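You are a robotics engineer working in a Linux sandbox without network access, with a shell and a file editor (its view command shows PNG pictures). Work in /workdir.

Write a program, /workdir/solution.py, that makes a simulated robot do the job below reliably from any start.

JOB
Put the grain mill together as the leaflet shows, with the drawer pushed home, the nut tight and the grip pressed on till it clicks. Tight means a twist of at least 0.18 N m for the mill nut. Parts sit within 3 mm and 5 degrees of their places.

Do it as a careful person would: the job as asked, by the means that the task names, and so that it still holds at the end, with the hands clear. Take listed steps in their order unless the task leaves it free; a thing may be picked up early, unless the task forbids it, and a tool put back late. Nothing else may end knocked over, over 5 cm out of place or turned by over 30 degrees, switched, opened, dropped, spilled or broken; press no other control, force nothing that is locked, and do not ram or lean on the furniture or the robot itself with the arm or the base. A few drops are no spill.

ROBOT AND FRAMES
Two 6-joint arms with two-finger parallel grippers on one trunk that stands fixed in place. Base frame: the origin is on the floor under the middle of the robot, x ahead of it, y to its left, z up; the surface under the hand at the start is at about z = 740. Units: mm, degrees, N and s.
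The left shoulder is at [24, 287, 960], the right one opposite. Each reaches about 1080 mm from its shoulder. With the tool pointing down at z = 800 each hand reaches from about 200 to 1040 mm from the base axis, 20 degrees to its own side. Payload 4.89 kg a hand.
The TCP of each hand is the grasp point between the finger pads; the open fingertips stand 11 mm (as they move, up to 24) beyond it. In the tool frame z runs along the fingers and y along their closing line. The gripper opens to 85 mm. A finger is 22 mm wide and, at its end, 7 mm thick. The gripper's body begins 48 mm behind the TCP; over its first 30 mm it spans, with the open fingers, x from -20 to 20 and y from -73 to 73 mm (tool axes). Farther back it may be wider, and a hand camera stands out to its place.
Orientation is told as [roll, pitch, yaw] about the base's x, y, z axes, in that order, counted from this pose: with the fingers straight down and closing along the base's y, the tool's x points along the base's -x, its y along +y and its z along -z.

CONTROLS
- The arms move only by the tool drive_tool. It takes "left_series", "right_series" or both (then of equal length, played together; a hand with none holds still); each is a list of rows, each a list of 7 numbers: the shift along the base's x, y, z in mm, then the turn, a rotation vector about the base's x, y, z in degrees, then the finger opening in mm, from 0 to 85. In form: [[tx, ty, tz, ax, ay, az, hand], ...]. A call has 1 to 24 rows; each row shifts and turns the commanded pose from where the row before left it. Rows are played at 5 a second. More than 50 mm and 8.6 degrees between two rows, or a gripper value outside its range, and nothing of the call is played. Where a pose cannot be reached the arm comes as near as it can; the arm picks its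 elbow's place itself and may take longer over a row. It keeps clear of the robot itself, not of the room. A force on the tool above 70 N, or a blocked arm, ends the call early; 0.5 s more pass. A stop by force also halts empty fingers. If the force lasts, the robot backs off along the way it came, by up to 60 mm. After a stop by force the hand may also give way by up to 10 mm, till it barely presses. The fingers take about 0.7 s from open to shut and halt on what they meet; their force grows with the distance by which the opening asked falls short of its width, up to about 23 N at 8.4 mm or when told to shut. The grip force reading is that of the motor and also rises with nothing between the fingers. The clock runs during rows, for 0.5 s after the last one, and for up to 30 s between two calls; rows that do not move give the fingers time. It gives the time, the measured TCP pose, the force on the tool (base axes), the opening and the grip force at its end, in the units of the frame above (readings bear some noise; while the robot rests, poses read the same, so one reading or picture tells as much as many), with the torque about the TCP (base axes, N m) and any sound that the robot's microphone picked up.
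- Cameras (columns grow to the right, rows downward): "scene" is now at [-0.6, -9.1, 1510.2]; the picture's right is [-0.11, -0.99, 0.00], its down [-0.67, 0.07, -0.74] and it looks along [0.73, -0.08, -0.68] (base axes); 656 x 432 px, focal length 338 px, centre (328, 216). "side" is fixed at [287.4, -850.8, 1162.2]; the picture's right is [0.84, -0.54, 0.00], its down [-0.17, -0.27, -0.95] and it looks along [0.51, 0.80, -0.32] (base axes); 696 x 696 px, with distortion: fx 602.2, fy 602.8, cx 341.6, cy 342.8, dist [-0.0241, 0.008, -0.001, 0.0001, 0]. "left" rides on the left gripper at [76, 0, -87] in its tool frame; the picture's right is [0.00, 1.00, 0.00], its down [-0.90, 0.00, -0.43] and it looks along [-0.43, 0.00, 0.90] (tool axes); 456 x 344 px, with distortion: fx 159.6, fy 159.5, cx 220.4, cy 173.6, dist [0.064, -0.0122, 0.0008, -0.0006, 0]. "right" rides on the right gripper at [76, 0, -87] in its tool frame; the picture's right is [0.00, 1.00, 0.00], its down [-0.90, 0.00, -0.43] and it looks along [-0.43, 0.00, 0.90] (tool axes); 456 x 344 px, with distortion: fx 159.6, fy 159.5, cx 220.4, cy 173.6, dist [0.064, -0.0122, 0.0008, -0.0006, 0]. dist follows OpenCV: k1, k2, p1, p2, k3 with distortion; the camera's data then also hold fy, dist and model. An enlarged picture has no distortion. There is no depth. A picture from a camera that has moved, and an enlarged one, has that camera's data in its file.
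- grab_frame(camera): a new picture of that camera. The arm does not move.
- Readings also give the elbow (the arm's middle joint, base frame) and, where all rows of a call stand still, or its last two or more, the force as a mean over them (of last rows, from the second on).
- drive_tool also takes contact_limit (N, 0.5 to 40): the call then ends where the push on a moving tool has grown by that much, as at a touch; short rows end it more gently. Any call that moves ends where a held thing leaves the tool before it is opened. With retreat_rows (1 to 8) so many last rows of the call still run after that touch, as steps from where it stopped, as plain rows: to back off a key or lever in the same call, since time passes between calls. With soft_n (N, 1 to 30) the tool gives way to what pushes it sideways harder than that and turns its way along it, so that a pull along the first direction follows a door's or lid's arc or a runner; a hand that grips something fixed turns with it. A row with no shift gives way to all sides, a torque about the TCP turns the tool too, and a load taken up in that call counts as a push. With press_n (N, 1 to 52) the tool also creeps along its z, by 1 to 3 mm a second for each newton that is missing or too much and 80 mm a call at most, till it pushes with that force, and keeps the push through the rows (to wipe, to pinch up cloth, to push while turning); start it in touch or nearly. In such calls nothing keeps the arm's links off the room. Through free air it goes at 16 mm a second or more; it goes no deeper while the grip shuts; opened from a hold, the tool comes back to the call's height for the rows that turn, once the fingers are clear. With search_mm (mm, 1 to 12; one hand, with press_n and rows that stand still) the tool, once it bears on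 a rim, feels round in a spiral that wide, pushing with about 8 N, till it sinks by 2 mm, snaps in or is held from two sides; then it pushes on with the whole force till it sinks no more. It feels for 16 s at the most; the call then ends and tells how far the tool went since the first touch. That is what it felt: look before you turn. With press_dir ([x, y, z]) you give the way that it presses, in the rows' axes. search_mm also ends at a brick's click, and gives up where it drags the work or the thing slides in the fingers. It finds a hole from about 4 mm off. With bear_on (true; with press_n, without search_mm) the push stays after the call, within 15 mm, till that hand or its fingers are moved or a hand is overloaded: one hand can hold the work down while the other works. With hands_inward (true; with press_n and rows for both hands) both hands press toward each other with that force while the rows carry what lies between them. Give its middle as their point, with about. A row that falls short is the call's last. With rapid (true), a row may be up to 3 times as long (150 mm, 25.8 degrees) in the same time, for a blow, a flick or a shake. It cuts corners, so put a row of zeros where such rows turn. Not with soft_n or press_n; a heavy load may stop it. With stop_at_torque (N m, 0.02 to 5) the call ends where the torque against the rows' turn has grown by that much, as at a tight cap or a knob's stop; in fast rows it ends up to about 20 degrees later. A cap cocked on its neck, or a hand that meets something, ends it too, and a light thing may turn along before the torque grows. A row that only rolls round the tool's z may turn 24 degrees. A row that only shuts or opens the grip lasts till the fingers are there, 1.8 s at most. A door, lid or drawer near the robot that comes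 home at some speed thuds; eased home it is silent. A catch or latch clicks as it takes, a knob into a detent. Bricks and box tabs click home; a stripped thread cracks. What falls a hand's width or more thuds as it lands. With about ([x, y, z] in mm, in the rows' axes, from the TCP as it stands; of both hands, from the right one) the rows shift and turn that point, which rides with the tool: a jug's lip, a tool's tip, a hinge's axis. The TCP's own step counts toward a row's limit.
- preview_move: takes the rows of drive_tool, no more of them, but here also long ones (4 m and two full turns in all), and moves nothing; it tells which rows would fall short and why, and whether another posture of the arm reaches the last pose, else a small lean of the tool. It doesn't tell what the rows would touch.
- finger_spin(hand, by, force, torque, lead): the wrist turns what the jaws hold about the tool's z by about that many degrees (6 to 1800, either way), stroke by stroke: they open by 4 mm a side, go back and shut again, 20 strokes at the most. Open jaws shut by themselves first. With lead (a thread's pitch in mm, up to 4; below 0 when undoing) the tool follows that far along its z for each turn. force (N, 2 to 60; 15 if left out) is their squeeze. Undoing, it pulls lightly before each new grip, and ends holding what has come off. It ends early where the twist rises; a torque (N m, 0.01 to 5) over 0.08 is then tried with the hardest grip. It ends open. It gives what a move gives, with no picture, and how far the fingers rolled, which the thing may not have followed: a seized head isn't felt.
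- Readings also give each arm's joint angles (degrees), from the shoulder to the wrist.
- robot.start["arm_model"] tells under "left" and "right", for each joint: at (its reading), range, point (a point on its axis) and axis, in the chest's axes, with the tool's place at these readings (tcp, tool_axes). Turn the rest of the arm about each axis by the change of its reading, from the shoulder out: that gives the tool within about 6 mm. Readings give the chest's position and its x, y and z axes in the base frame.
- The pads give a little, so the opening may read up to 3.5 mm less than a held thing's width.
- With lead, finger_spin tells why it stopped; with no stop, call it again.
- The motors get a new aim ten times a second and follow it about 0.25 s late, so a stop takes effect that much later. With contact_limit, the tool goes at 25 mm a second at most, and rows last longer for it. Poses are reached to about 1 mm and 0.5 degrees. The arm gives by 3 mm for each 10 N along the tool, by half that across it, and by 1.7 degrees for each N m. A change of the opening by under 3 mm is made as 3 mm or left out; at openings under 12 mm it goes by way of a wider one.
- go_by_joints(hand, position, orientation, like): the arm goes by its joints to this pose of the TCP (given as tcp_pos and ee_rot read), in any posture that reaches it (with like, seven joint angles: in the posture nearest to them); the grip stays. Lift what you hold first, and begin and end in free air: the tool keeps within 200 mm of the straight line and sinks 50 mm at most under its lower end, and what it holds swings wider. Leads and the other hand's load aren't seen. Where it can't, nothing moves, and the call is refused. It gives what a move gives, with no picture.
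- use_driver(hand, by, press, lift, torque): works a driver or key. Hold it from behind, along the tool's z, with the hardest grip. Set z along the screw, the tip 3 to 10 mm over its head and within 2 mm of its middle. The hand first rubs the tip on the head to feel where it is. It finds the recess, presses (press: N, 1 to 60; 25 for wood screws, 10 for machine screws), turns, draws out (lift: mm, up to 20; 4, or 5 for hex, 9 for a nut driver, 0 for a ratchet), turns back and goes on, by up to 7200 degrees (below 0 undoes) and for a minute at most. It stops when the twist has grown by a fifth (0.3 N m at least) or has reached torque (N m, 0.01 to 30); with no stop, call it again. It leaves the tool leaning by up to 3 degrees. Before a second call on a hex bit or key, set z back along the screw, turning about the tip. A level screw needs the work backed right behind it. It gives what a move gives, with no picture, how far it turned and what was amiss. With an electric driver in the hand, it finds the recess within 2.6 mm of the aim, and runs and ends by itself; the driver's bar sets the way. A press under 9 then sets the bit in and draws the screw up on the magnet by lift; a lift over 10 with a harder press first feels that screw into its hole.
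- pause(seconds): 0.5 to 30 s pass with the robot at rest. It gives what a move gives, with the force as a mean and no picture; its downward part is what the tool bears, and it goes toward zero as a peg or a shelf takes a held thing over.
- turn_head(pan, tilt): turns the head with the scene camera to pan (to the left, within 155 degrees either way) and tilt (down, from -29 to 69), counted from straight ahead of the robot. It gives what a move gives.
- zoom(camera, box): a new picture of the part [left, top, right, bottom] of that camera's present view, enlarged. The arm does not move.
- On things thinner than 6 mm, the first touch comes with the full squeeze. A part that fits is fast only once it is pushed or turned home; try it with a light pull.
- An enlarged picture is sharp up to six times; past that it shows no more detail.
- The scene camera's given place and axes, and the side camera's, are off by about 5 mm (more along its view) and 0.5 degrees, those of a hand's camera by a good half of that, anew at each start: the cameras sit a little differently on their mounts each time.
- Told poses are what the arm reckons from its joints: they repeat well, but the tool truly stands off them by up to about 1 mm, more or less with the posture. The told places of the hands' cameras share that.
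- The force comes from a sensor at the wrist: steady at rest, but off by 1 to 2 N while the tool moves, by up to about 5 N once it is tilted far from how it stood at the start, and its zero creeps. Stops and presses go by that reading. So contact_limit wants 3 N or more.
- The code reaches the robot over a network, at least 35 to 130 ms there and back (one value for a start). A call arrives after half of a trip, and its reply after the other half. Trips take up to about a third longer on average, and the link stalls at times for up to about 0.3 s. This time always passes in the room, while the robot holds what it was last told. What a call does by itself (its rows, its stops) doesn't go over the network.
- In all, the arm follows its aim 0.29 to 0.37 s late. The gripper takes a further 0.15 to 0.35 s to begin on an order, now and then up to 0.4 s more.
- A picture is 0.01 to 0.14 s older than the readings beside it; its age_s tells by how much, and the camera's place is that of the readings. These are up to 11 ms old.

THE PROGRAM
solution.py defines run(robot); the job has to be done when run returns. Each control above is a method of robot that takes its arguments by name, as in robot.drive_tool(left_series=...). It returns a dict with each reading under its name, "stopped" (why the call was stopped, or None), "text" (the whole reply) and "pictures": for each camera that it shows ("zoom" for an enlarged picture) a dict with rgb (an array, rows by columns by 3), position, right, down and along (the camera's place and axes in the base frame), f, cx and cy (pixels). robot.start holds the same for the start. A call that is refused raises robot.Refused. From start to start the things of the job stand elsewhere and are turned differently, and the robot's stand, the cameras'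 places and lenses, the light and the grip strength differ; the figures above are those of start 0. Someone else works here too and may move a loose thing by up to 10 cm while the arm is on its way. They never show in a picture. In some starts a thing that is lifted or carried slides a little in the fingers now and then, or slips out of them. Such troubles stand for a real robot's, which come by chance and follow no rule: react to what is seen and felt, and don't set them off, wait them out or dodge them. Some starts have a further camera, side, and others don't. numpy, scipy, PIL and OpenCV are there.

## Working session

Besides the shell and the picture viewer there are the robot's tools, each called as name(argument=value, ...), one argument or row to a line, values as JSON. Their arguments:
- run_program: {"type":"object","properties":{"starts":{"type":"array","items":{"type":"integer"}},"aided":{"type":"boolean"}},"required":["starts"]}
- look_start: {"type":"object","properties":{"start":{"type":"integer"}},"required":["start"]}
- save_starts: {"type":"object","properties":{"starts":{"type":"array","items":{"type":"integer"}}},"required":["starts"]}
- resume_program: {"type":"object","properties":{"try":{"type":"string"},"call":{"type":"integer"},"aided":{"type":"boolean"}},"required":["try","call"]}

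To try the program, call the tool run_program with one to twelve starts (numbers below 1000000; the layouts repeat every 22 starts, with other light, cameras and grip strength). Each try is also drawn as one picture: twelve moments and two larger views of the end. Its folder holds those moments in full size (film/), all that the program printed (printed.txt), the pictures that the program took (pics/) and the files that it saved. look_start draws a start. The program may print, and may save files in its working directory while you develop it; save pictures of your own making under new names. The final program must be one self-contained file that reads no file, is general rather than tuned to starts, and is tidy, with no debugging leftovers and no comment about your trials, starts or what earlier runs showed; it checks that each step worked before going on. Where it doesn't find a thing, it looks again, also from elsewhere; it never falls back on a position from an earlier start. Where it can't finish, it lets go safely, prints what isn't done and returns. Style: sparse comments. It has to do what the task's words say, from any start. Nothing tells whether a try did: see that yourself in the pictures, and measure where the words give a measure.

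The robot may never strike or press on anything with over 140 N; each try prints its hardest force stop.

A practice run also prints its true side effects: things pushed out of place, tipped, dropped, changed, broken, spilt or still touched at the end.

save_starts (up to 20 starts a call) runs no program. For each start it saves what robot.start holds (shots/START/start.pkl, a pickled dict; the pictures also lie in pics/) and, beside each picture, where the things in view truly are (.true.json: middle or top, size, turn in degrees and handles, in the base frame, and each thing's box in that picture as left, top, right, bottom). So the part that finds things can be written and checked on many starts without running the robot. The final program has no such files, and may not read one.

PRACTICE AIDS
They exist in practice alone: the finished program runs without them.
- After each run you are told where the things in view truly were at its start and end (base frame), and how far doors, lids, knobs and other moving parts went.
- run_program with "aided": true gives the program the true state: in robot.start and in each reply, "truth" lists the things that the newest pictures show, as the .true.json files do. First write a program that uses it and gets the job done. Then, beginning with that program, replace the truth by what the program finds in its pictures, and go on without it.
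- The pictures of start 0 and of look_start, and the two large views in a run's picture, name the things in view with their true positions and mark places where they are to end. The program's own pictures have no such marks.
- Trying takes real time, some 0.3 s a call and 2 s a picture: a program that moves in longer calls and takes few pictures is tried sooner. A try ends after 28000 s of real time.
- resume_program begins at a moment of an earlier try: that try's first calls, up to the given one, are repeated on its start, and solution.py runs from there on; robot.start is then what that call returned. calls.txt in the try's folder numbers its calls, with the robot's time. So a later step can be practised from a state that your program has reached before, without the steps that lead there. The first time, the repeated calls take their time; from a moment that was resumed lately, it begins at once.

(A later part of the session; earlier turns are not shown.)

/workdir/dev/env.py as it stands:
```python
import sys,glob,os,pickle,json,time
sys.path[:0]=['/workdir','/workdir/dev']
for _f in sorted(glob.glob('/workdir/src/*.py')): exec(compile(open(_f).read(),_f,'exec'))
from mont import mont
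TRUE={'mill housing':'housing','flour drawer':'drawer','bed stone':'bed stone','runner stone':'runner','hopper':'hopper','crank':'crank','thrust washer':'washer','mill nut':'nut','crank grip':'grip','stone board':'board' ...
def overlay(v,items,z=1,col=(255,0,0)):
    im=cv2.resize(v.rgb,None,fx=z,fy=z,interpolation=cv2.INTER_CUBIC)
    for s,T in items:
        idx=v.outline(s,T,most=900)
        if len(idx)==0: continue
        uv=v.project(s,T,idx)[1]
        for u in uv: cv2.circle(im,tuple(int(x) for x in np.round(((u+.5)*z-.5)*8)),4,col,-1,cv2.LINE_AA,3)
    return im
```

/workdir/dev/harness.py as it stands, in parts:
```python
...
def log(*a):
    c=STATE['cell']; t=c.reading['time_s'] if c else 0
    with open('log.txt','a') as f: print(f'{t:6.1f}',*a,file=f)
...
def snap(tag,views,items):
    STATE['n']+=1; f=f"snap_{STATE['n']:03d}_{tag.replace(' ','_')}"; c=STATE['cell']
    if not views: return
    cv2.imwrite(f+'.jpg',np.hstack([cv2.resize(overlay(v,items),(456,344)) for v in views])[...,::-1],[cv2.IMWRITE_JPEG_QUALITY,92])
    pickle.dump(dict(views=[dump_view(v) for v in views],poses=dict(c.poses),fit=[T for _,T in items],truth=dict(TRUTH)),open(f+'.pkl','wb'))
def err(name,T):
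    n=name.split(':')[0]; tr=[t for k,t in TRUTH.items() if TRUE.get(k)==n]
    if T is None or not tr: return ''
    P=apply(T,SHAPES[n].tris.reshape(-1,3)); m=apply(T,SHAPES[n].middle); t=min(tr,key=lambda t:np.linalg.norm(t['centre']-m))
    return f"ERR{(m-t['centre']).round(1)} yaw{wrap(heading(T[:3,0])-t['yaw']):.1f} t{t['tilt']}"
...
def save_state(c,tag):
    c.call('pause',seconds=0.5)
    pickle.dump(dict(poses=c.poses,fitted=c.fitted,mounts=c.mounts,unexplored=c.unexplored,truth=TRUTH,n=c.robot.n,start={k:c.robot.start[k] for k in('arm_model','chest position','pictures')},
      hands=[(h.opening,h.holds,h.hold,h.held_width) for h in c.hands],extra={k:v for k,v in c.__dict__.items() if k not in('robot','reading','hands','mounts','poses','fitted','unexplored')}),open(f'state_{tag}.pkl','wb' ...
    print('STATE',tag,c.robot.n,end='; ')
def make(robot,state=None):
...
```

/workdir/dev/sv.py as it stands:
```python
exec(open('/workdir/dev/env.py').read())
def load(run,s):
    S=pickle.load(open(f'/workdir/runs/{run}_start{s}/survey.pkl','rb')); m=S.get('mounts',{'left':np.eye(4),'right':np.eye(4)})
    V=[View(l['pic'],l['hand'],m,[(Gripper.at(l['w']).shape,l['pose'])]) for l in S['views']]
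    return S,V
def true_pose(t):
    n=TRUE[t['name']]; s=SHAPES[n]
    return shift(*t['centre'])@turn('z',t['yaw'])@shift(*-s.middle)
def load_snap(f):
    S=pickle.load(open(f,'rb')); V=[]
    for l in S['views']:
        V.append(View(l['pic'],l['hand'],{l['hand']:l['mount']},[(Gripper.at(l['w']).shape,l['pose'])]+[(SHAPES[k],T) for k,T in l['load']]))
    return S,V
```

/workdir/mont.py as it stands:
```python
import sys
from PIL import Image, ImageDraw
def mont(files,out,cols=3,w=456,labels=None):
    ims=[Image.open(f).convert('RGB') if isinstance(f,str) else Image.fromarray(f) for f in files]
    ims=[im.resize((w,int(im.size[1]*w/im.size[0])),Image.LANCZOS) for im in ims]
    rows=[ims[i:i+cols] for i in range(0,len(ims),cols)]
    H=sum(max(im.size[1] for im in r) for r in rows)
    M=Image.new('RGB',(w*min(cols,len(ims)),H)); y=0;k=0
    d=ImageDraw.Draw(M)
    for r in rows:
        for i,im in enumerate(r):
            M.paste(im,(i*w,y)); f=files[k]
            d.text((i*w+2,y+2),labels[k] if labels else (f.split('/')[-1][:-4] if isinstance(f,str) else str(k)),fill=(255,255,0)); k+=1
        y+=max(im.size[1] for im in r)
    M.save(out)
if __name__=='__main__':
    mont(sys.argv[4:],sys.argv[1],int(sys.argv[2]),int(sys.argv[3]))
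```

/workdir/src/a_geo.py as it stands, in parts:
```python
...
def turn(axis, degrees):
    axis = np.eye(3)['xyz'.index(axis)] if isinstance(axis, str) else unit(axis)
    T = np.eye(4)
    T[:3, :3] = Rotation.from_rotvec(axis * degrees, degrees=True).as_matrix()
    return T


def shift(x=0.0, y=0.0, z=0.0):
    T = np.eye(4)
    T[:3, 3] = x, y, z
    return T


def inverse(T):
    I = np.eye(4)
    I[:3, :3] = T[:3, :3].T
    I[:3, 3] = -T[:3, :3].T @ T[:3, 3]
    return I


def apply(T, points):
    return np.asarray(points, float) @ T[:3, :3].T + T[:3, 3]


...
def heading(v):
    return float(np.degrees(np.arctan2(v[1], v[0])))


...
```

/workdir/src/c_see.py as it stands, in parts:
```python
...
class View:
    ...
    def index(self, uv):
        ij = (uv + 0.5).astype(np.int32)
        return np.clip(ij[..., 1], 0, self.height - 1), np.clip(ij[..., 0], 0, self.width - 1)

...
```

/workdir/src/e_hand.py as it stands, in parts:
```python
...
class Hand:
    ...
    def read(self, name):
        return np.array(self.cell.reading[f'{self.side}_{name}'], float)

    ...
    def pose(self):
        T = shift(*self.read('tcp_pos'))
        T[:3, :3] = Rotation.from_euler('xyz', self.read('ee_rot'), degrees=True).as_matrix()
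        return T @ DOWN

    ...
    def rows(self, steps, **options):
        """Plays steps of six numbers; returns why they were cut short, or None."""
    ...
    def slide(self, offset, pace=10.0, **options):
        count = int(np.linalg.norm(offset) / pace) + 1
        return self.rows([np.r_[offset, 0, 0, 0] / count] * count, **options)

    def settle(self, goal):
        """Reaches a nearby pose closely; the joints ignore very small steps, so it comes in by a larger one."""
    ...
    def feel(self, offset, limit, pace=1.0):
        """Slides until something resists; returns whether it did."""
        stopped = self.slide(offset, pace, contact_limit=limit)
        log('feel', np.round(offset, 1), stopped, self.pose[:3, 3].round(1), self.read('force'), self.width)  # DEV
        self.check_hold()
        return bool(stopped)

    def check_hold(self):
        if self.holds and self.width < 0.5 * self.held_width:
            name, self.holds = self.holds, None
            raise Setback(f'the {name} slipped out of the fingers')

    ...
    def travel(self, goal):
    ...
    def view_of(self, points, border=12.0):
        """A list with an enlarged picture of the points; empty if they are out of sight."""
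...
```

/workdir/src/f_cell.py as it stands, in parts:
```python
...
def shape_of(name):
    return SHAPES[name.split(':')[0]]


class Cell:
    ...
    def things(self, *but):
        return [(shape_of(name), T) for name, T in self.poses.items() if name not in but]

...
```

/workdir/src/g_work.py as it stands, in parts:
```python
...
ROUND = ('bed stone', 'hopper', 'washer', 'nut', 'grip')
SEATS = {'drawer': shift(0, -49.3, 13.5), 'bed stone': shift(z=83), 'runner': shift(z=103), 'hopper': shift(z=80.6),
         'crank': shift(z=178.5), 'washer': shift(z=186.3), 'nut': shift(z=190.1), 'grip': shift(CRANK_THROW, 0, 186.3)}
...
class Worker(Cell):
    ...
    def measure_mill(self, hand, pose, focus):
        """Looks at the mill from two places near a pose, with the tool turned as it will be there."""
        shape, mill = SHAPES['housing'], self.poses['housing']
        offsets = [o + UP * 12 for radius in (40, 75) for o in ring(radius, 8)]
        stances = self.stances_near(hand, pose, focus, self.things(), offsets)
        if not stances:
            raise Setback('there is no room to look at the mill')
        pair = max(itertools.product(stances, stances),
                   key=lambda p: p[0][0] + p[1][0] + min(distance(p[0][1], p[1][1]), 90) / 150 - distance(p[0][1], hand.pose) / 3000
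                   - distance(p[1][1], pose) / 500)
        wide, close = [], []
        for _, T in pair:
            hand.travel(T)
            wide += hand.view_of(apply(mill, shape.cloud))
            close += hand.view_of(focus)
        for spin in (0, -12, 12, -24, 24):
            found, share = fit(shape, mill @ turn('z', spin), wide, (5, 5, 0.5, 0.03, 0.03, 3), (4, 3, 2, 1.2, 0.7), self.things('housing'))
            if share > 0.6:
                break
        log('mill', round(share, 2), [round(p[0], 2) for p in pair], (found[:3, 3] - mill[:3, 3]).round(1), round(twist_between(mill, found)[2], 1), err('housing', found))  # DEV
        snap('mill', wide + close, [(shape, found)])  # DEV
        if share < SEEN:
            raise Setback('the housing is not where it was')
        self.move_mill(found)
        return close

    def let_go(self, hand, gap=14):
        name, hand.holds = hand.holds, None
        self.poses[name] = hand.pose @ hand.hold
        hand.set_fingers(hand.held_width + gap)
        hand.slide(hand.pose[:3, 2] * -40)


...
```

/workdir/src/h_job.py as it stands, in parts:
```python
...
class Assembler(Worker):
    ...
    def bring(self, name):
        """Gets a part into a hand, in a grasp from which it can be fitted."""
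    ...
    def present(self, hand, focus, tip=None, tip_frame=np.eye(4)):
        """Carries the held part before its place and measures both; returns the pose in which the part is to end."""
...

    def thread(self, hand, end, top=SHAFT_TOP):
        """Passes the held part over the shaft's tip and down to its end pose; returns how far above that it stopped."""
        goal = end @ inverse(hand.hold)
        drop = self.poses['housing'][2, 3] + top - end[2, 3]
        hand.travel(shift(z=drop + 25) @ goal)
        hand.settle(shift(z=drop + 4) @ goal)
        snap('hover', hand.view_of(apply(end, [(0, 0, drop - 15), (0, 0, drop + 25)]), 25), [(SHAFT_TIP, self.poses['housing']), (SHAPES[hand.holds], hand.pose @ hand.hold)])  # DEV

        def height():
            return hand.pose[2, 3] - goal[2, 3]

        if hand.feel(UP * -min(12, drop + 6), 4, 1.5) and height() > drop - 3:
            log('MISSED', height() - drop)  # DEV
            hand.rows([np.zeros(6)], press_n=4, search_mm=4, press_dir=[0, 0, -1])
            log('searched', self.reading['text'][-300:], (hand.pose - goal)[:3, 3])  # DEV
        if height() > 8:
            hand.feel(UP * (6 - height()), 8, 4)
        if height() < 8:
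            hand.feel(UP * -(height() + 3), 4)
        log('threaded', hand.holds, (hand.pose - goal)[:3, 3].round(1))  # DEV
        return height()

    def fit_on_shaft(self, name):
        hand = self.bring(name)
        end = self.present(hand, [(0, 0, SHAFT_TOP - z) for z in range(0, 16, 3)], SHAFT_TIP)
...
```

resume_program(
  try="011_start0",
  call=142,
  aided=true,
)

```text
start 0: the program ran to its end; ended at 310 s after 8 calls; force stops 0; side effects: mill bed is still touched; picture: runs/012_start0/film.png
truly, at the start (base frame, mm): mill housing middle [833.0, -61.0, 841.0], turned -92.0 degrees; bed stone middle [682.0, 168.0, 758.0], turned 96.0 degrees; runner stone middle [703.0, 250.0, 790.0], turned -82.0 degrees; hopper middle [836.0, 285.0, 795.0], turned 40.0 degrees; crank middle [890.0, -283.0, 771.0], turned -90.0 degrees; thrust washer middle [805.0, -380.0, 758.0], turned -90.0 degrees; flour drawer middle [727.0, -252.0, 774.0], turned 91.0 degrees; crank grip middle [962.0, -406.0, 753.0], turned -11.0 degrees; mill nut middle [665.0, -374.0, 749.0], turned 105.0 degrees; stone board middle [786.0, 201.0, 744.0], turned -82.0 degrees
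truly, at the end (base frame, mm): mill housing middle [628.0, -61.0, 841.0], turned -104.0 degrees; bed stone middle [628.0, -60.0, 862.0], turned 75.0 degrees; runner stone middle [703.0, 250.0, 790.0], turned -82.0 degrees; hopper middle [836.0, 285.0, 795.0], turned 40.0 degrees; crank middle [890.0, -283.0, 771.0], turned -90.0 degrees; thrust washer middle [805.0, -380.0, 758.0], turned -90.0 degrees; flour drawer middle [611.0, -56.0, 780.0], turned -104.0 degrees; crank grip middle [962.0, -406.0, 753.0], turned -11.0 degrees; mill nut middle [665.0, -374.0, 749.0], turned 105.0 degrees; crank board middle [805.0, -310.0, 748.0], turned -90.0 degrees; stone board middle [786.0, 201.0, 744.0], turned -82.0 degrees; mill leaflet middle [1071.0, -84.0, 873.0], turned -95.0 degrees
```

```bash
cd /workdir; cat runs/012_start0/log.txt | cut -c1-400 | grep -v "^right\|^chest\|^head"
```

```text
 297.2 slow None [626.2 -68.6 955. ] [   0.2   42.7 -103.9] [-0.8  0.1  0.5] [-0.2   0.02 -0.06]
 299.0 slow None [625.4 -68.5 950.8] [   0.2   42.7 -103.9] [-0.5 -0.3  0.5] [-0.18  0.05 -0.04]
 300.8 slow None [625.4 -68.1 947.4] [   0.2   42.7 -103.9] [-0.3 -0.7  0. ] [-0.08  0.08 -0.02]
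 302.6 slow None [625.6 -68.8 942.8] [   0.2   42.7 -103.9] [-1.2 -0.4  0.3] [-0.14 -0.01 -0.11]
 304.6 fast None [625.6 -68.5 923.2] [   0.2   42.7 -103.9] [-0.8  0.   0.2] [-0.18  0.03 -0.09]
 306.6 fast None [625.9 -68.1 903. ] [   0.2   42.8 -103.9] [-1.1 -0.7 -0.1] [-0.09  0.02 -0.09]
 308.8 soft None [625.7 -68.6 878.1] [   0.2   42.7 -103.9] [-0.8  0.3  0.4] [-0.23  0.01 -0.06]
 309.9 press None [625.7 -68.6 876.8] [   0.2   42.7 -103.9] [-1.4 -0.6  0.1] [-0.11 -0.02 -0.11]
 309.9 : [0.2, 42.7, -103.9]
left_force: [-1.4, -0.6, 0.1]
left_moment: [-0.11, -0.02, -0.11]
left_grip_width: 58.0
left_grip_force: 22.9
left_joint angles: [41.7, 56.2, 0.0, 49.0, 82.1, 127.0, -54.4]
left_elbow: [318.9, 179.7, 1197.0]
left joints allow a turn about the tool's z of: [120.0, -230.0]
```

```bash
cd /workdir; export OMP_NUM_THREADS=1
python - <<'E'
p='src/e_hand.py'; s=open(p).read()
s=s.replace('''    def check_hold(self):''','''    def sink(self, level, limit=4.0):
        """Goes down to a level, or until it bears twice at one height; returns how far above the level it is."""
        caught = np.inf
        for _ in range(25):
            left = self.pose[2, 3] - level
            quick = left > 16 and caught > left + 4
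            if not self.feel(UP * -(left - 10 if quick else min(left, 16)), 8 if quick else limit, 4 if quick else 1):
                if not quick and left <= 16:
                    break
                continue
            left = self.pose[2, 3] - level
            if caught - left < 1:
                break
            caught = left
            self.slide(UP * 2.5)
        return self.pose[2, 3] - level

    def check_hold(self):''')
s=s.replace("log('feel', np.round(offset, 1), stopped, ","log('feel', np.round(offset, 1), stopped and stopped[:17], ")
open(p,'w').write(s)
p='src/h_job.py'; s=open(p).read()
a=s.index("    def thread(self")
s=s[:a]+'''    def thread(self, hand, end, top=SHAFT_TOP):
        """Passes the held part over the shaft's tip and down to its end pose; returns how far above that it stopped."""
        goal = end @ inverse(hand.hold)
        drop = self.poses['housing'][2, 3] + top - end[2, 3]
        hand.travel(shift(z=drop + 25) @ goal)
        hand.settle(shift(z=drop + 4) @ goal)
        snap('hover', hand.view_of(apply(end, [(0, 0, drop - 15), (0, 0, drop + 25)]), 25), [(SHAFT_TIP, self.poses['housing']), (SHAPES[hand.holds], hand.pose @ hand.hold)])  # DEV
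        if hand.sink(goal[2, 3] + drop - 7) > 4:
            log('MISSED')  # DEV
            hand.rows([np.zeros(6)], press_n=4, search_mm=4, press_dir=[0, 0, -1])
            log('searched', self.reading['text'][-300:], (hand.pose - goal)[:3, 3])  # DEV
        height = hand.sink(goal[2, 3] - 3) - 3
        log('threaded', hand.holds, (hand.pose - goal)[:3, 3].round(1))  # DEV
        return height

    def fit_on_shaft(self, name):
        hand = self.bring(name)
        end = self.present(hand, [(0, 0, SHAFT_TOP - z) for z in range(0, 16, 3)], SHAFT_TIP)
        self.thread(hand, end)
        self.let_go(hand)
        self.poses[name] = end
        self.fitted.append(name)
        log('done', err(name, self.poses[name]), err('housing', self.poses['housing']))  # DEV
'''
open(p,'w').write(s)
E
cat > solution.py <<'E'
exec(open('/workdir/dev/harness.py').read())
def run(robot):
    c=make(robot,'/workdir/runs/010_start0/state_drawer.pkl')
    for n in ('bed stone','runner','hopper'):
        c.fit_on_shaft(n); save_state(c,n.replace(' ','_'))
E
```

```text
(no output)
```

resume_program(
  try="010_start0",
  call=109,
  aided=true,
)

```text
start 0: the program crashed; ended at 380 s after 89 calls; force stops 0; side effects: mill hopper is still touched; picture: runs/013_start0/film.png
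truly, at the start (base frame, mm): mill housing middle [833.0, -61.0, 841.0], turned -92.0 degrees; bed stone middle [682.0, 168.0, 758.0], turned 96.0 degrees; runner stone middle [703.0, 250.0, 790.0], turned -82.0 degrees; hopper middle [836.0, 285.0, 795.0], turned 40.0 degrees; crank middle [890.0, -283.0, 771.0], turned -90.0 degrees; thrust washer middle [805.0, -380.0, 758.0], turned -90.0 degrees; flour drawer middle [727.0, -252.0, 774.0], turned 91.0 degrees; crank grip middle [962.0, -406.0, 753.0], turned -11.0 degrees; mill nut middle [665.0, -374.0, 749.0], turned 105.0 degrees; stone board middle [786.0, 201.0, 744.0], turned -82.0 degrees
truly, at the end (base frame, mm): mill housing middle [628.0, -61.0, 841.0], turned -104.0 degrees; bed stone middle [627.0, -61.0, 834.0], turned 75.0 degrees; runner stone middle [628.0, -61.0, 886.0], turned -83.0 degrees; hopper middle [637.0, -10.0, 1028.0], turned 20.0 degrees; crank middle [890.0, -283.0, 771.0], turned -90.0 degrees; thrust washer middle [805.0, -380.0, 758.0], turned -90.0 degrees; flour drawer middle [611.0, -56.0, 780.0], turned -104.0 degrees; crank grip middle [962.0, -406.0, 753.0], turned -11.0 degrees; mill nut middle [665.0, -374.0, 749.0], turned 105.0 degrees; stone board middle [786.0, 201.0, 744.0], turned -82.0 degrees
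truly, parts that move: light switch rocker turns from -7 (shut) to 7 (open) degrees: -7 at the start, -7 to -7 on the way, -7 at the end
STATE bed_stone 147; STATE runner 178; Traceback (most recent call last):
  File "<frozen runpy>", line 203, in _run_module_as_main
  File "<frozen runpy>", line 88, in _run_code
  File "solution.py", line 5, in run
    c.fit_on_shaft(n); save_state(c,n.replace(' ','_'))
    ~~~~~~~~~~~~~~^^^
  File "/workdir/src/h_job.py", line 109, in fit_on_shaft
    end = self.present(hand, [(0, 0, SHAFT_TOP - z) for z in range(0, 16, 3)], SHAFT_TIP)
  File "/workdir/src/h_job.py", line 48, in present
    close = self.measure_mill(hand, hover, apply(self.poses['housing'], focus))
  File "/workdir/src/g_work.py", line 221, in measure_mill
    raise Setback('the housing is not where it was')
<run_path>.Setback: the housing is not where it was
```

```bash
cd /workdir; cat runs/013_start0/log.txt | cut -c1-200 | tail -n +12
```

```text
 286.0 mill 0.91 [0.5, 0.5] [ 1.3 -1.2  0.3] 0.2 ERR[-0.1 -1.4  1. ] yaw-0.0 t0
 286.0 tip 0.77 [-0.15  0.12  0.01]
 286.0 load bed stone 0.88 [ 0.87  0.54 -0.74] [0.1 0.7 0.1]
 294.5 feel [ -0.   -0.  -10.9] None [625.7 -69.4 959.4] [-0.5  0.5  0.5] 58.0
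 296.1 feel [  -0.    -0.  -105.9] stopped in row 5  [625.9 -69.9 952.1] [-1.5  0.5  2.4] 58.0
 299.1 feel [ -0.  -0. -16.] stopped in row 7  [625.9 -69.6 951.9] [-0.4  0.5  1.8] 58.0
 299.1 threaded bed stone [  0.6   0.2 105.4]
 302.3 done ERR[  -0.2   -1.3 -104.5] yaw1.0 t1 ERR[-0.2 -1.3  1. ] yaw-0.0 t0
 303.5 plan runner 1.3 left [-0.  0. -1.]
 310.8 study runner 0.77 0.85 moved [0.2 0.5 0.6] tilt 0.1 ERR[ 0.2 -0.6  0.8] yaw120.0 t0
 310.8 plan runner 1.2 left [ 0. -0. -1.]
 317.7 feel [  0.  -0. -26.] None [703.5 249.9 819. ] [ 0.1 -0.2  0.6] 47.7
 319.3 feel [-0.3 -0.5 -5.9] None [703.1 249.8 812.9] [-0.9  0.1 -0.3] 47.7
 320.9 closed runner 22.3 22.2 [-1.4  0.1 -0.1] [-0.2  0.4 -0.1]
 322.9 lifted 22.3 [-0.4  0.4 -4.2] [-0.05 -0.05 -0.01]
 330.3 mill 0.78 [1.0, 1.0] [ 0.7  1.3 -0. ] -0.2 ERR[0.5 0.  1. ] yaw-0.2 t0
 330.3 tip 0.33 [-0.3  -0.19  0.03]
 330.3 load runner 0.79 [ 0.5   1.18 -0.48] [-0.2  0.2 -1.2]
 339.7 feel [-0.  -0.  -6.5] None [ 627.9  -60.3 1000. ] [-0.4  0.2 -3.5] 22.0
 341.4 feel [ -0.   -0.  -86.3] stopped in row 5  [627.4 -60.  992.6] [ 0.2  0.1 -1.5] 22.0
 344.3 feel [ -0.  -0. -16.] stopped in row 7  [627.5 -60.2 992.8] [-1.   0.2 -1.6] 22.0
 344.3 threaded runner [ 0.   0.3 86.1]
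 347.5 done ERR[  1.5  -1.  -85. ] yaw118.8 t0 ERR[0.5 0.  1. ] yaw-0.2 t0
 348.6 plan hopper 1.2 left [-0.  0. -1.]
 356.2 study hopper 0.73 0.85 moved [ 0.4  0.4 -0.1] tilt 0.2 ERR[ 1.  -0.8  0.8] yaw-39.1 t0
 356.2 plan hopper 1.2 left [-0. -0. -1.]
 358.9 study hopper 0.73 0.86 moved [-0.1 -0.3  0.1] tilt 0.2 ERR[ 0.9 -1.   0.8] yaw-39.1 t0
 365.7 feel [ -0.  -0. -26.] None [792.6 308.7 859. ] [-0.8 -0.2  0.2] 24.8
 367.6 feel [-0.2  0.2 -6.3] None [792.7 308.8 852.2] [-0.4  0.1  0.5] 24.8
 369.1 closed hopper 3.1 19.2 [-0.9 -0.3  0.7] [ 0.1 -0.1 -0.8]
 371.1 lifted 3.1 [-0.4  0.3 -2.9] [ 0.03  0.07 -0.01]
 379.1 mill 0.14 [0.5, 0.5] [-1.3  0.8 -1.9] 22.7 ERR[-0.8  0.8 -0.8] yaw22.5 t0
```

```bash
cd /workdir; rm -f /tmp/m3.png; ls runs/013_start0/*.jpg | xargs -n1 basename | tr '\n' ' '; python mont.py /tmp/m3.png 1 1500 runs/013_start0/snap_010_mill.jpg runs/013_start0/snap_011_tip.jpg $(ls runs/013_start0/snap_*mill.jpg | tail -1)
```

```text
snap_001_study_bed_stone.jpg snap_002_notch.jpg snap_003_notch.jpg snap_004_study_bed_stone.jpg snap_005_mill.jpg snap_006_tip.jpg snap_007_load_bed_stone.jpg snap_008_hover.jpg snap_009_study_runner.jpg snap_010_mill.jpg snap_011_tip.jpg snap_012_load_runner.jpg snap_013_hover.jpg snap_014_study_hopper.jpg snap_015_study_hopper.jpg snap_016_mill.jpg 
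```

View /tmp/m3.png

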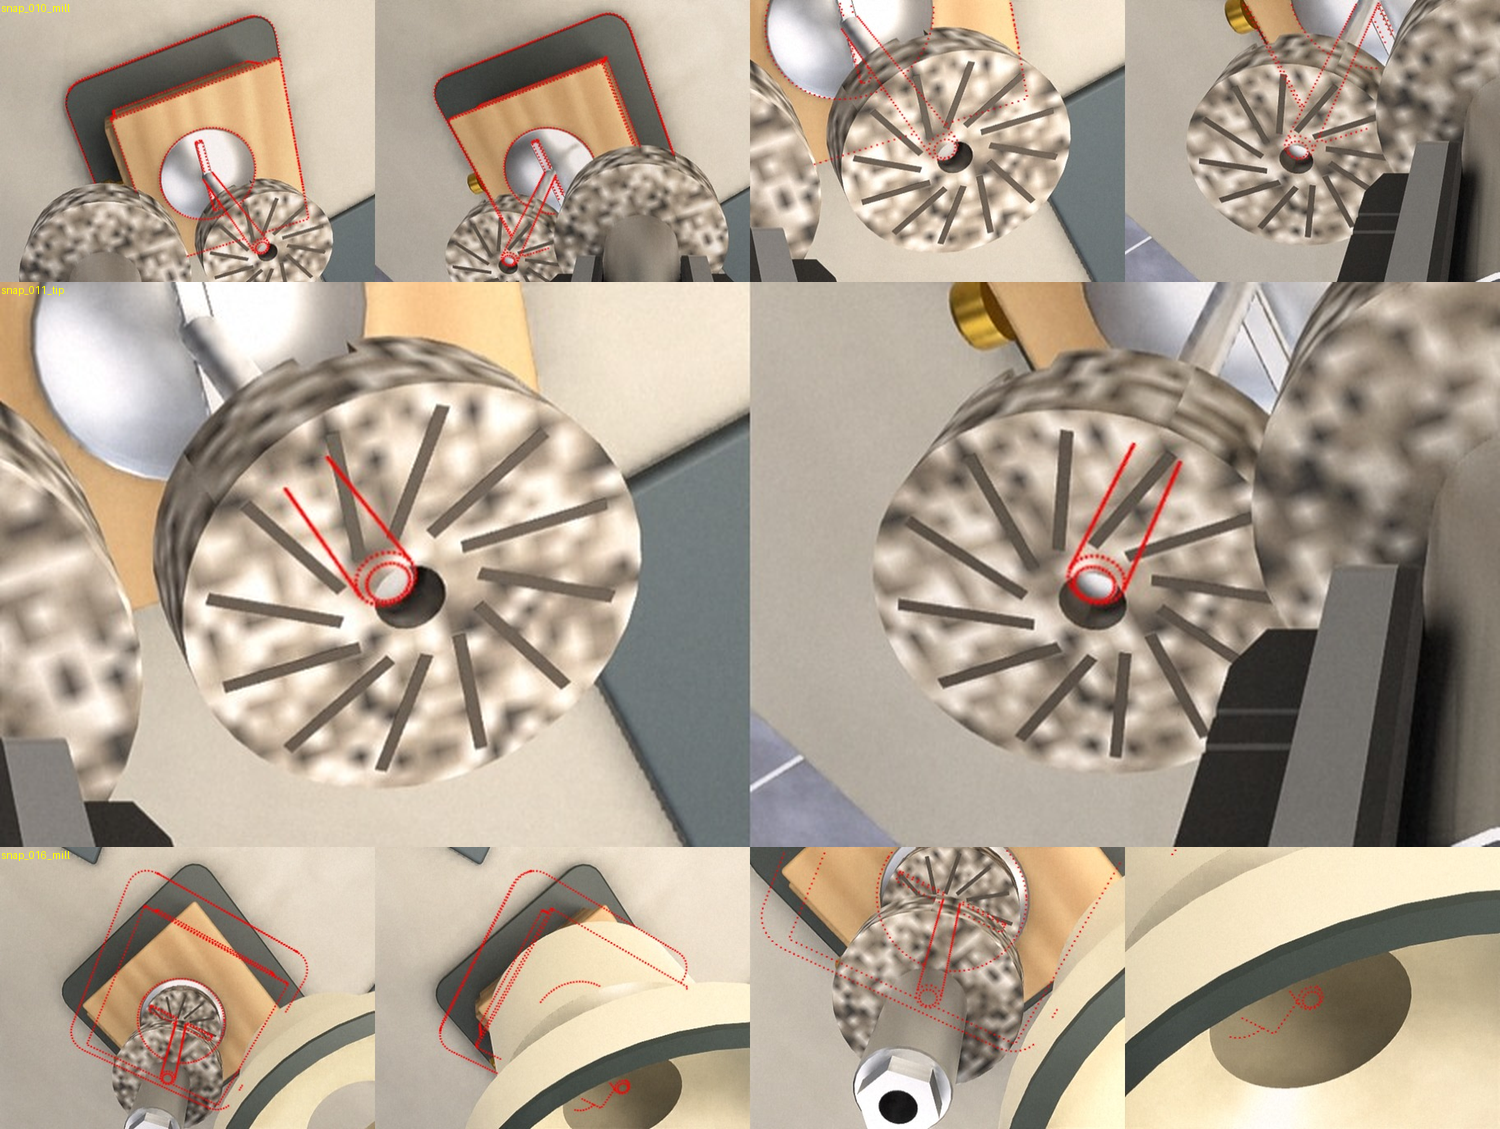

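```bash
cd /workdir; grep -n "29[4-9]\.\|34[0-5]\." runs/013_start0/calls.txt | head -20; cat > solution.py <<'E'
exec(open('/workdir/dev/harness.py').read())
def run(robot):
    c=make(robot,'/workdir/runs/010_start0/state_drawer.pkl'); h=c.hands[0]; h.opening=0
    log(h.pose[:3,3])
    st=h.rows([np.zeros(6)],press_n=5,search_mm=2,press_dir=[0,0,-1]); log('press',st,h.pose[:3,3],h.read('ee_rot'),h.read('force'),h.read('moment'))
    log([l for l in c.reading['text'].split('\n') if not l.startswith(('left_','right_','chest','head'))], list(c.reading))
    log(h.sink(846.5-3), h.read('force'))
E
```

```text
141:141 294.5 s drive_tool
142:142 296.1 s drive_tool
143:143 297.1 s drive_tool
144:144 299.1 s drive_tool
173:173 341.4 s drive_tool
174:174 342.4 s drive_tool
175:175 344.3 s drive_tool
176:176 345.7 s drive_tool
```

resume_program(
  try="013_start0",
  call=142,
  aided=true,
)

```text
start 0: the program ran to its end; ended at 313 s after 5 calls; force stops 0; side effects: mill bed is still touched; picture: runs/014_start0/film.png
truly, at the start (base frame, mm): mill housing middle [833.0, -61.0, 841.0], turned -92.0 degrees; bed stone middle [682.0, 168.0, 758.0], turned 96.0 degrees; runner stone middle [703.0, 250.0, 790.0], turned -82.0 degrees; hopper middle [836.0, 285.0, 795.0], turned 40.0 degrees; crank middle [890.0, -283.0, 771.0], turned -90.0 degrees; thrust washer middle [805.0, -380.0, 758.0], turned -90.0 degrees; flour drawer middle [727.0, -252.0, 774.0], turned 91.0 degrees; crank grip middle [962.0, -406.0, 753.0], turned -11.0 degrees; mill nut middle [665.0, -374.0, 749.0], turned 105.0 degrees; stone board middle [786.0, 201.0, 744.0], turned -82.0 degrees
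truly, at the end (base frame, mm): mill housing middle [628.0, -61.0, 841.0], turned -104.0 degrees; bed stone middle [628.0, -61.0, 834.0], turned 75.0 degrees; runner stone middle [703.0, 250.0, 790.0], turned -82.0 degrees; hopper middle [836.0, 285.0, 795.0], turned 40.0 degrees; crank middle [890.0, -283.0, 771.0], turned -90.0 degrees; thrust washer middle [805.0, -380.0, 758.0], turned -90.0 degrees; flour drawer middle [611.0, -56.0, 780.0], turned -104.0 degrees; crank grip middle [962.0, -406.0, 753.0], turned -11.0 degrees; mill nut middle [665.0, -374.0, 749.0], turned 105.0 degrees; crank board middle [805.0, -310.0, 748.0], turned -90.0 degrees; stone board middle [786.0, 201.0, 744.0], turned -82.0 degrees; mill leaflet middle [1071.0, -84.0, 873.0], turned -95.0 degrees
```

```bash
cd /workdir; cat runs/014_start0/log.txt | cut -c1-900
```

```text
 296.1 [625.9 -70.1 952. ]
 305.5 press None [625.4 -69.7 881. ] [  -0.1   42.3 -104.1] [-0.5 -0.2  0.2] [-0.15  0.04 -0.04]
 305.5 ['time_s: 305.5', "left joints allow a turn about the tool's z of: [120.0, -230.0]", 'the left tool went since the first touch: [-0.7, 0.3, -71.1]'] ['stopped', 'text', 'time_s', 'left_tcp_pos', 'left_ee_rot', 'left_force', 'left_mean force', 'left_moment', 'left_grip_width', 'left_grip_force', 'left_joint angles', 'left_elbow', 'right_tcp_pos', 'right_ee_rot', 'right_force', 'right_mean force', 'right_moment', 'right_grip_width', 'right_grip_force', 'right_joint angles', 'right_elbow', "left joints allow a turn about the tool's z of", 'the left tool went since the first touch', 'chest position', 'chest axes', 'head pan, tilt', 'truth', 'pictures']
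 307.7 feel [ -0.   -0.  -27.5] None [625.4 -69.4 853.5] [-1.3 -0.1 -0.1] 58.0
 310.3 feel [ -0.  -0. -10.] stopped in row 10 [625.4 -69.9 848.1] [-0.3 -0.1  1.9] 58.0
 313.2 feel [-0.  -0.  -6.8] stopped in row 6  [625.3 -69.6 848.1] [-0.9 -0.6  2.1] 58.0
 313.2 4.600000000000023 [-0.9 -0.6  2.1]
```

```bash
cd /workdir; export OMP_NUM_THREADS=1
python - <<'E'
p='src/g_work.py'; s=open(p).read()
s=s.replace('''        for spin in (0, -12, 12, -24, 24):
            found, share = fit(shape, mill @ turn('z', spin), wide, (5, 5, 0.5, 0.03, 0.03, 3), (4, 3, 2, 1.2, 0.7), self.things('housing'))
            if share > 0.6:
                break
''','''        found, share = mill, 0.0
        for spin in (0, -12, 12, -24, 24):
            if share < 0.6:
                other = fit(shape, mill @ turn('z', spin), wide, (5, 5, 0.5, 0.03, 0.03, 3), (4, 3, 2, 1.2, 0.7), self.things('housing'))
                found, share = max((found, share), other, key=lambda r: r[1])
''')
s=s.replace("'bed stone': shift(z=83), 'runner': shift(z=103)","'bed stone': shift(z=83.7), 'runner': shift(z=104.2)")
open(p,'w').write(s)
p='src/h_job.py'; s=open(p).read()
a=s.index("        if hand.sink(goal[2, 3] + drop - 7)"); b=s.index("    def fit_on_shaft")
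s=s[:a]+'''        height = hand.sink(goal[2, 3] - 3) - 3
        for _ in range(3):
            if height < 2:
                break
            hand.rows([np.zeros(6)], press_n=5, search_mm=3, press_dir=[0, 0, -1])
            log('searched', round(height, 1), (hand.pose - goal)[:3, 3], hand.read('force'))  # DEV
            hand.slide(UP * 1.5)
            before, height = height, hand.sink(goal[2, 3] - 3) - 3
            if before - height < 1.5:
                break
        log('threaded', hand.holds, (hand.pose - goal)[:3, 3].round(1))  # DEV
        return height

'''+s[b:]
s=s.replace("log('done', err","snap('done', hand.view_of(apply(end, SHAPES[name].cloud)), [(SHAPES[name], end)]); log('done', err")
open(p,'w').write(s)
E
cat > solution.py <<'E'
exec(open('/workdir/dev/harness.py').read())
def run(robot):
    c=make(robot,'/workdir/runs/010_start0/state_drawer.pkl')
    for n in ('bed stone','runner','hopper','crank'):
        c.fit_on_shaft(n); save_state(c,n.replace(' ','_'))
E
```

```text
(no output)
```

resume_program(
  try="010_start0",
  call=109,
  aided=true,
)

```text
start 0: the program ran to its end; ended at 522 s after 161 calls; force stops 0; side effects: none; picture: runs/015_start0/film.png
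truly, at the start (base frame, mm): mill housing middle [833.0, -61.0, 841.0], turned -92.0 degrees; bed stone middle [682.0, 168.0, 758.0], turned 96.0 degrees; runner stone middle [703.0, 250.0, 790.0], turned -82.0 degrees; hopper middle [836.0, 285.0, 795.0], turned 40.0 degrees; crank middle [890.0, -283.0, 771.0], turned -90.0 degrees; thrust washer middle [805.0, -380.0, 758.0], turned -90.0 degrees; flour drawer middle [727.0, -252.0, 774.0], turned 91.0 degrees; crank grip middle [962.0, -406.0, 753.0], turned -11.0 degrees; mill nut middle [665.0, -374.0, 749.0], turned 105.0 degrees; stone board middle [786.0, 201.0, 744.0], turned -82.0 degrees
truly, at the end (base frame, mm): mill housing middle [628.0, -61.0, 841.0], turned -104.0 degrees; bed stone middle [628.0, -61.0, 834.0], turned -107.0 degrees; runner stone middle [627.0, -60.0, 886.0], turned -115.0 degrees; hopper middle [627.0, -60.0, 868.0], turned 12.0 degrees; crank middle [621.0, -72.0, 935.0], turned -115.0 degrees; thrust washer middle [805.0, -380.0, 758.0], turned -90.0 degrees; flour drawer middle [611.0, -56.0, 780.0], turned -104.0 degrees; crank grip middle [962.0, -406.0, 753.0], turned -11.0 degrees; mill nut middle [665.0, -374.0, 749.0], turned 105.0 degrees; stone board middle [786.0, 201.0, 744.0], turned -82.0 degrees; crank board middle [805.0, -310.0, 748.0], turned -90.0 degrees
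STATE bed_stone 157; STATE runner 194; STATE hopper 227; STATE crank 270;
```

```bash
cd /workdir; cat runs/015_start0/log.txt | cut -c1-170 | tail -n +12 | grep -v "feel.*None"
```

```text
 279.8 tip 0.76 [-0.05 -0.29  0.07]
 279.8 load bed stone 0.82 [ 1.04 -0.98  1.04] [-0.2 -0.1 -0.2]
 289.2 feel [  -0.    -0.  -116.3] stopped in row 8  [625.4 -52.9 953.2] [1.7 0.  0.3] 58.0
 291.9 feel [ -0.  -0. -16.] stopped in row 5  [625.6 -52.2 953.3] [1.7 0.4 0. ] 58.0
 295.5 searched 104.4 [ 0.28  0.87 99.48] [1.5 0.4 1.8]
 297.9 feel [ -0.   -0.  -93.7] stopped in row 4  [625.3 -51.8 948.3] [1.2 0.5 0.6] 58.0
 300.8 feel [ -0.  -0. -16.] stopped in row 6  [625.2 -51.7 948.1] [1.8 0.2 0.3] 58.0
 311.6 searched 99.2 [ 0.28 -0.33 26.88] [ 1.4  0.1 -0.4]
 317.4 feel [ -0.   -0.  -10.5] stopped in row 11 [625.  -52.5 849.2] [1.1 0.  0.6] 58.0
 320.3 feel [-0.  -0.  -5.9] stopped in row 6  [625.1 -52.8 849.4] [1.1 0.2 0.5] 58.0
 320.3 threaded bed stone [ 0.3 -0.3  0.5]
 323.3 done ERR[0.3 0.1 0.7] yaw1.8 t0 ERR[0.3 0.1 1.5] yaw-0.2 t0
 324.6 plan runner 1.3 left [-0.  0. -1.]
 331.5 study runner 0.8 0.88 moved [ 0.4 -0.7  0.7] tilt 0.1 ERR[ 0.5 -1.8  1. ] yaw122.0 t0
 331.5 plan runner 1.2 left [-0.  0. -1.]
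 342.7 closed runner 22.3 23.2 [-2.1 -0.2 -0.1] [-0.2 -0.6 -0.4]
 344.7 lifted 22.3 [-0.3 -0.5 -3.4] [ 0.07 -0.06 -0.03]
 352.4 mill 0.79 [1.0, 1.0] [-0.  -0.7 -0.2] 0.0 ERR[ 0.3 -0.7  1.4] yaw-0.2 t0
 352.4 tip 0.72 [ 0.12 -0.32 -0.11]
 352.4 load runner 0.77 [ 0.12 -0.64 -0.4 ] [-0.1 -0.3  0.9]
 361.8 feel [ -0.   -0.  -96.6] stopped in row 8  [628.2 -62.8 992.6] [ 0.  -0.5 -1.6] 22.0
 364.8 feel [ -0.  -0. -16.] stopped in row 7  [628.5 -62.9 992.5] [-1.   0.1 -1.8] 22.0
 375.8 searched 84.6 [-0.37 -0.99 12.49] [-1.1  0.  -2.6]
 380.7 feel [ -0.   -0.  -10.2] stopped in row 10 [627.  -62.8 908.7] [-0.2  0.  -1.6] 22.0
 383.7 feel [-0.  -0.  -6.6] stopped in row 7  [627.2 -62.9 908.8] [-0.6  0.5 -1.8] 22.0
 383.7 threaded runner [-0.6 -0.5  0.9]
 387.0 done ERR[ 1.4 -1.1  0.5] yaw121.8 t0 ERR[ 0.4 -1.1  1.3] yaw-0.2 t0
 388.2 plan hopper 1.2 left [-0.  0. -1.]
 396.0 study hopper 0.74 0.83 moved [ 0.2 -0.6  0.3] tilt 0.2 ERR[ 0.7 -2.   1.2] yaw-39.1 t0
 396.0 plan hopper 1.2 left [-0.  0. -1.]
 406.2 closed hopper 5.3 21.4 [-1.2  0.9  0.4] [-0.2 -0.6  0.6]
 408.2 lifted 5.3 [-0.3  0.4 -3.2] [-0.1   0.08 -0.03]
 415.8 mill 0.86 [0.5, 0.83] [-0.3  0.1  0.1] -0.0 ERR[ 0.2 -1.1  1.4] yaw-0.2 t0
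 415.8 tip 0.68 [-0.2   0.07 -0.13]
 415.8 load hopper 0.73 [2.15 0.76 0.58] [-1.3 -0.3  0. ]
 432.9 feel [-0.  -0.  -9.3] stopped in row 9  [578.4 -47.5 927. ] [-0.2  0.2 -1. ] 5.3
 435.8 feel [-0.  -0.  -6.5] stopped in row 6  [577.9 -47.4 926.8] [-0.4 -0.1 -1.3] 5.3
 435.8 threaded hopper [-0.7  0.3  1.3]
 439.1 done ERR[ 1.  -2.1  0.5] yaw-36.2 t0 ERR[ 0.  -1.   1.3] yaw-0.2 t0
 440.3 plan crank 2.7 right [-0.  0. -1.]
 454.1 study crank 0.65 0.72 moved [-0.5  0.   0.9] tilt 0.8 ERR[-1.4  0.   1. ] yaw0.1 t0
 454.1 plan crank 2.2 right [ 0.  0. -1.]
 465.6 closed crank 33.2 23.9 [-0.8  0.1  0.6] [ 0.5 -0.2  0.3]
 467.6 lifted 33.2 [ 0.2 -0.8 -2.6] [0.13 0.02 0.  ]
 475.0 mill 0.87 [1.0, 1.0] [-1.3  1.8 -1.1] 0.1 ERR[-1.3  0.8  0.2] yaw-0.1 t0
 475.0 tip 0.66 [-0.46 -0.05 -0.01]
 475.0 load crank 0.85 [-0.08 -1.69  0.03] [ 0.2 -0.6  0.2]
 485.6 feel [ -0.   -0.  -12.7] stopped in row 4  [628.2 -60.8 952.4] [-0.3 -0.7  0.8] 33.2
 488.6 feel [ -0.  -0. -15.] stopped in row 7  [627.9 -60.8 952.4] [-0.1 -0.7 -1.5] 33.2
 494.1 searched 9.7 [0.14 2.19 2.4 ] [-0.5 -0.1  0.9]
 496.8 feel [-0.  -0.  -6.6] stopped in row 6  [627.7 -58.4 944.9] [ 0.   0.  -0.9] 31.3
 499.8 feel [-0.  -0.  -7.9] stopped in row 6  [627.8 -58.7 945.1] [-0.1 -0.6 -1.3] 31.3
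 511.6 searched 2.4 [-0.46  4.09  2.1 ] [ 0.1 -1.7 -1.6]
 514.3 feel [-0.  -0.  -6.8] stopped in row 5  [627.2 -56.9 944.9] [-0.2 -0.8 -2. ] 31.3
 517.2 feel [-0.  -0.  -7.8] stopped in row 6  [627.2 -56.9 944.9] [-0.6 -0.6 -1.4] 31.3
 517.2 threaded crank [-0.6  3.8  2.2]
 520.2 done ERR[ 1.8 -1.7 -1.9] yaw10.9 t0 ERR[-1.8  0.8  0.2] yaw-0.1 t0
```

```bash
cd /workdir; rm -f /tmp/m3.png; R=runs/015_start0; ls $R/*.jpg | xargs -n1 basename | tr '\n' ' '; python mont.py /tmp/m.png 4 380 $R/snap_*done.jpg $(ls $R/snap_*hover.jpg | tail -3) $R/snap_*load_crank.jpg;  python mont.py /tmp/m3.png 1 1520 /tmp/m.png $(ls $R/snap_*mill.jpg | tail -1)
```

```text
snap_001_study_bed_stone.jpg snap_002_notch.jpg snap_003_study_bed_stone.jpg snap_004_mill.jpg snap_005_tip.jpg snap_006_load_bed_stone.jpg snap_007_hover.jpg snap_008_done.jpg snap_009_study_runner.jpg snap_010_mill.jpg snap_011_tip.jpg snap_012_load_runner.jpg snap_013_hover.jpg snap_014_done.jpg snap_015_study_hopper.jpg snap_016_mill.jpg snap_017_tip.jpg snap_018_load_hopper.jpg snap_019_hover.jpg snap_020_done.jpg snap_021_study_crank.jpg snap_022_mill.jpg snap_023_tip.jpg snap_024_load_crank.jpg snap_025_hover.jpg snap_026_done.jpg 
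```

View /tmp/m3.png

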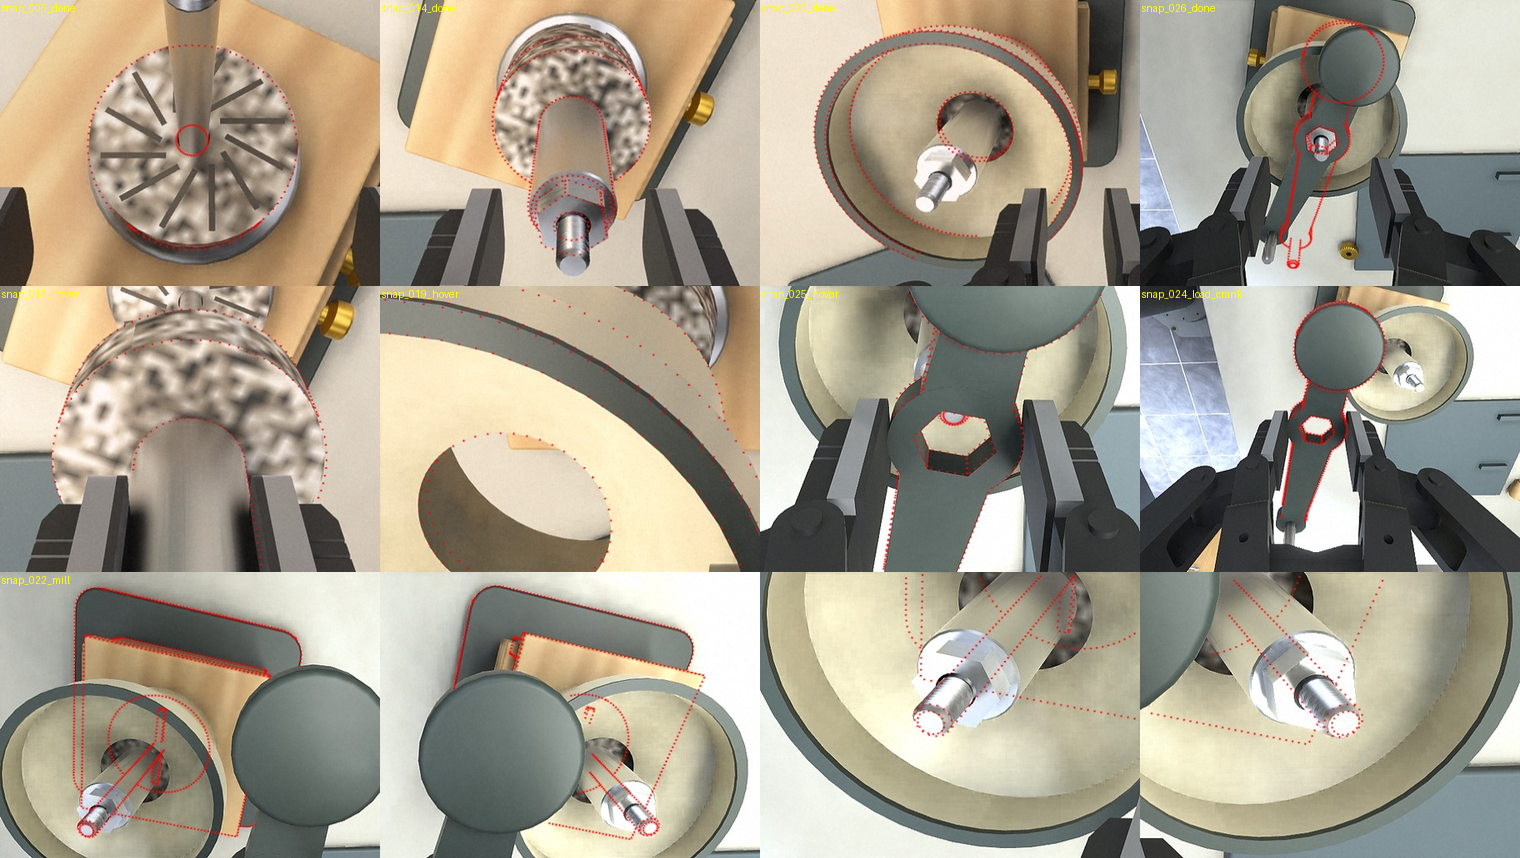

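```bash
cd /workdir; export OMP_NUM_THREADS=1; cat > dev/t_seat.py <<'E'
exec(open('/workdir/dev/sv.py').read())
np.set_printoptions(suppress=True,precision=2)
R='/workdir/runs/015_start0/'
for f,names in (('snap_010_mill',['bed stone']),('snap_016_mill',['bed stone','runner']),('snap_022_mill',['runner','hopper']),('snap_026_done',['crank'])):
    S,V=load_snap(R+f+'.pkl'); H=S['fit'][0] if 'mill' in f else S['poses']['housing']; ch=H@inverse(S['poses']['housing'])
    P={n:ch@T for n,T in S['poses'].items()}
    for n in names:
        oth=[(shape_of(k),T) for k,T in P.items() if k!=n]
        best=max((fit(SHAPES[n],P[n]@turn('z',a),V,(.5,.5,3,.01,.01,5 if n in('runner','crank') else .01),(2,1.2,.7,.4,.3),oth) for a in (0,-10,10)),key=lambda r:r[1])
        L=inverse(H)@best[0]; print(f,n,L[:3,3],round(heading(L[:3,0]),1),round(best[1],2))
    if 'mill' in f:
        T,sh=fit(SHAFT_TIP,H,V[2:],(1.5,1.5,1.5,.01,.01,.01),(1.2,.7,.4,.25),[(shape_of(k),T) for k,T in P.items() if k!='housing']); print(' tip',(inverse(H)@T)[:3,3],sh)
E
python dev/t_seat.py
```

```text
snap_010_mill bed stone [ 0.47  0.08 83.95] -10.0 0.81
 tip [ 0.27  0.19 -0.16] 0.7222695847709834
snap_016_mill bed stone [ 0.  -0.  83.7] 0.0 0.0
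snap_016_mill runner [  0.04  -0.3  104.46] 120.4 0.62
 tip [-0.06 -0.18 -0.34] 0.6746378649991764
snap_022_mill runner [  0.25  -0.56 104.49] 118.6 0.6
snap_022_mill hopper [-0.13 -0.7  81.21] 70.0 0.74
 tip [ 0.16 -0.44 -0.01] 0.6629932937097517
snap_026_done crank [ -0.65  -0.66 180.34] -11.1 0.72
```

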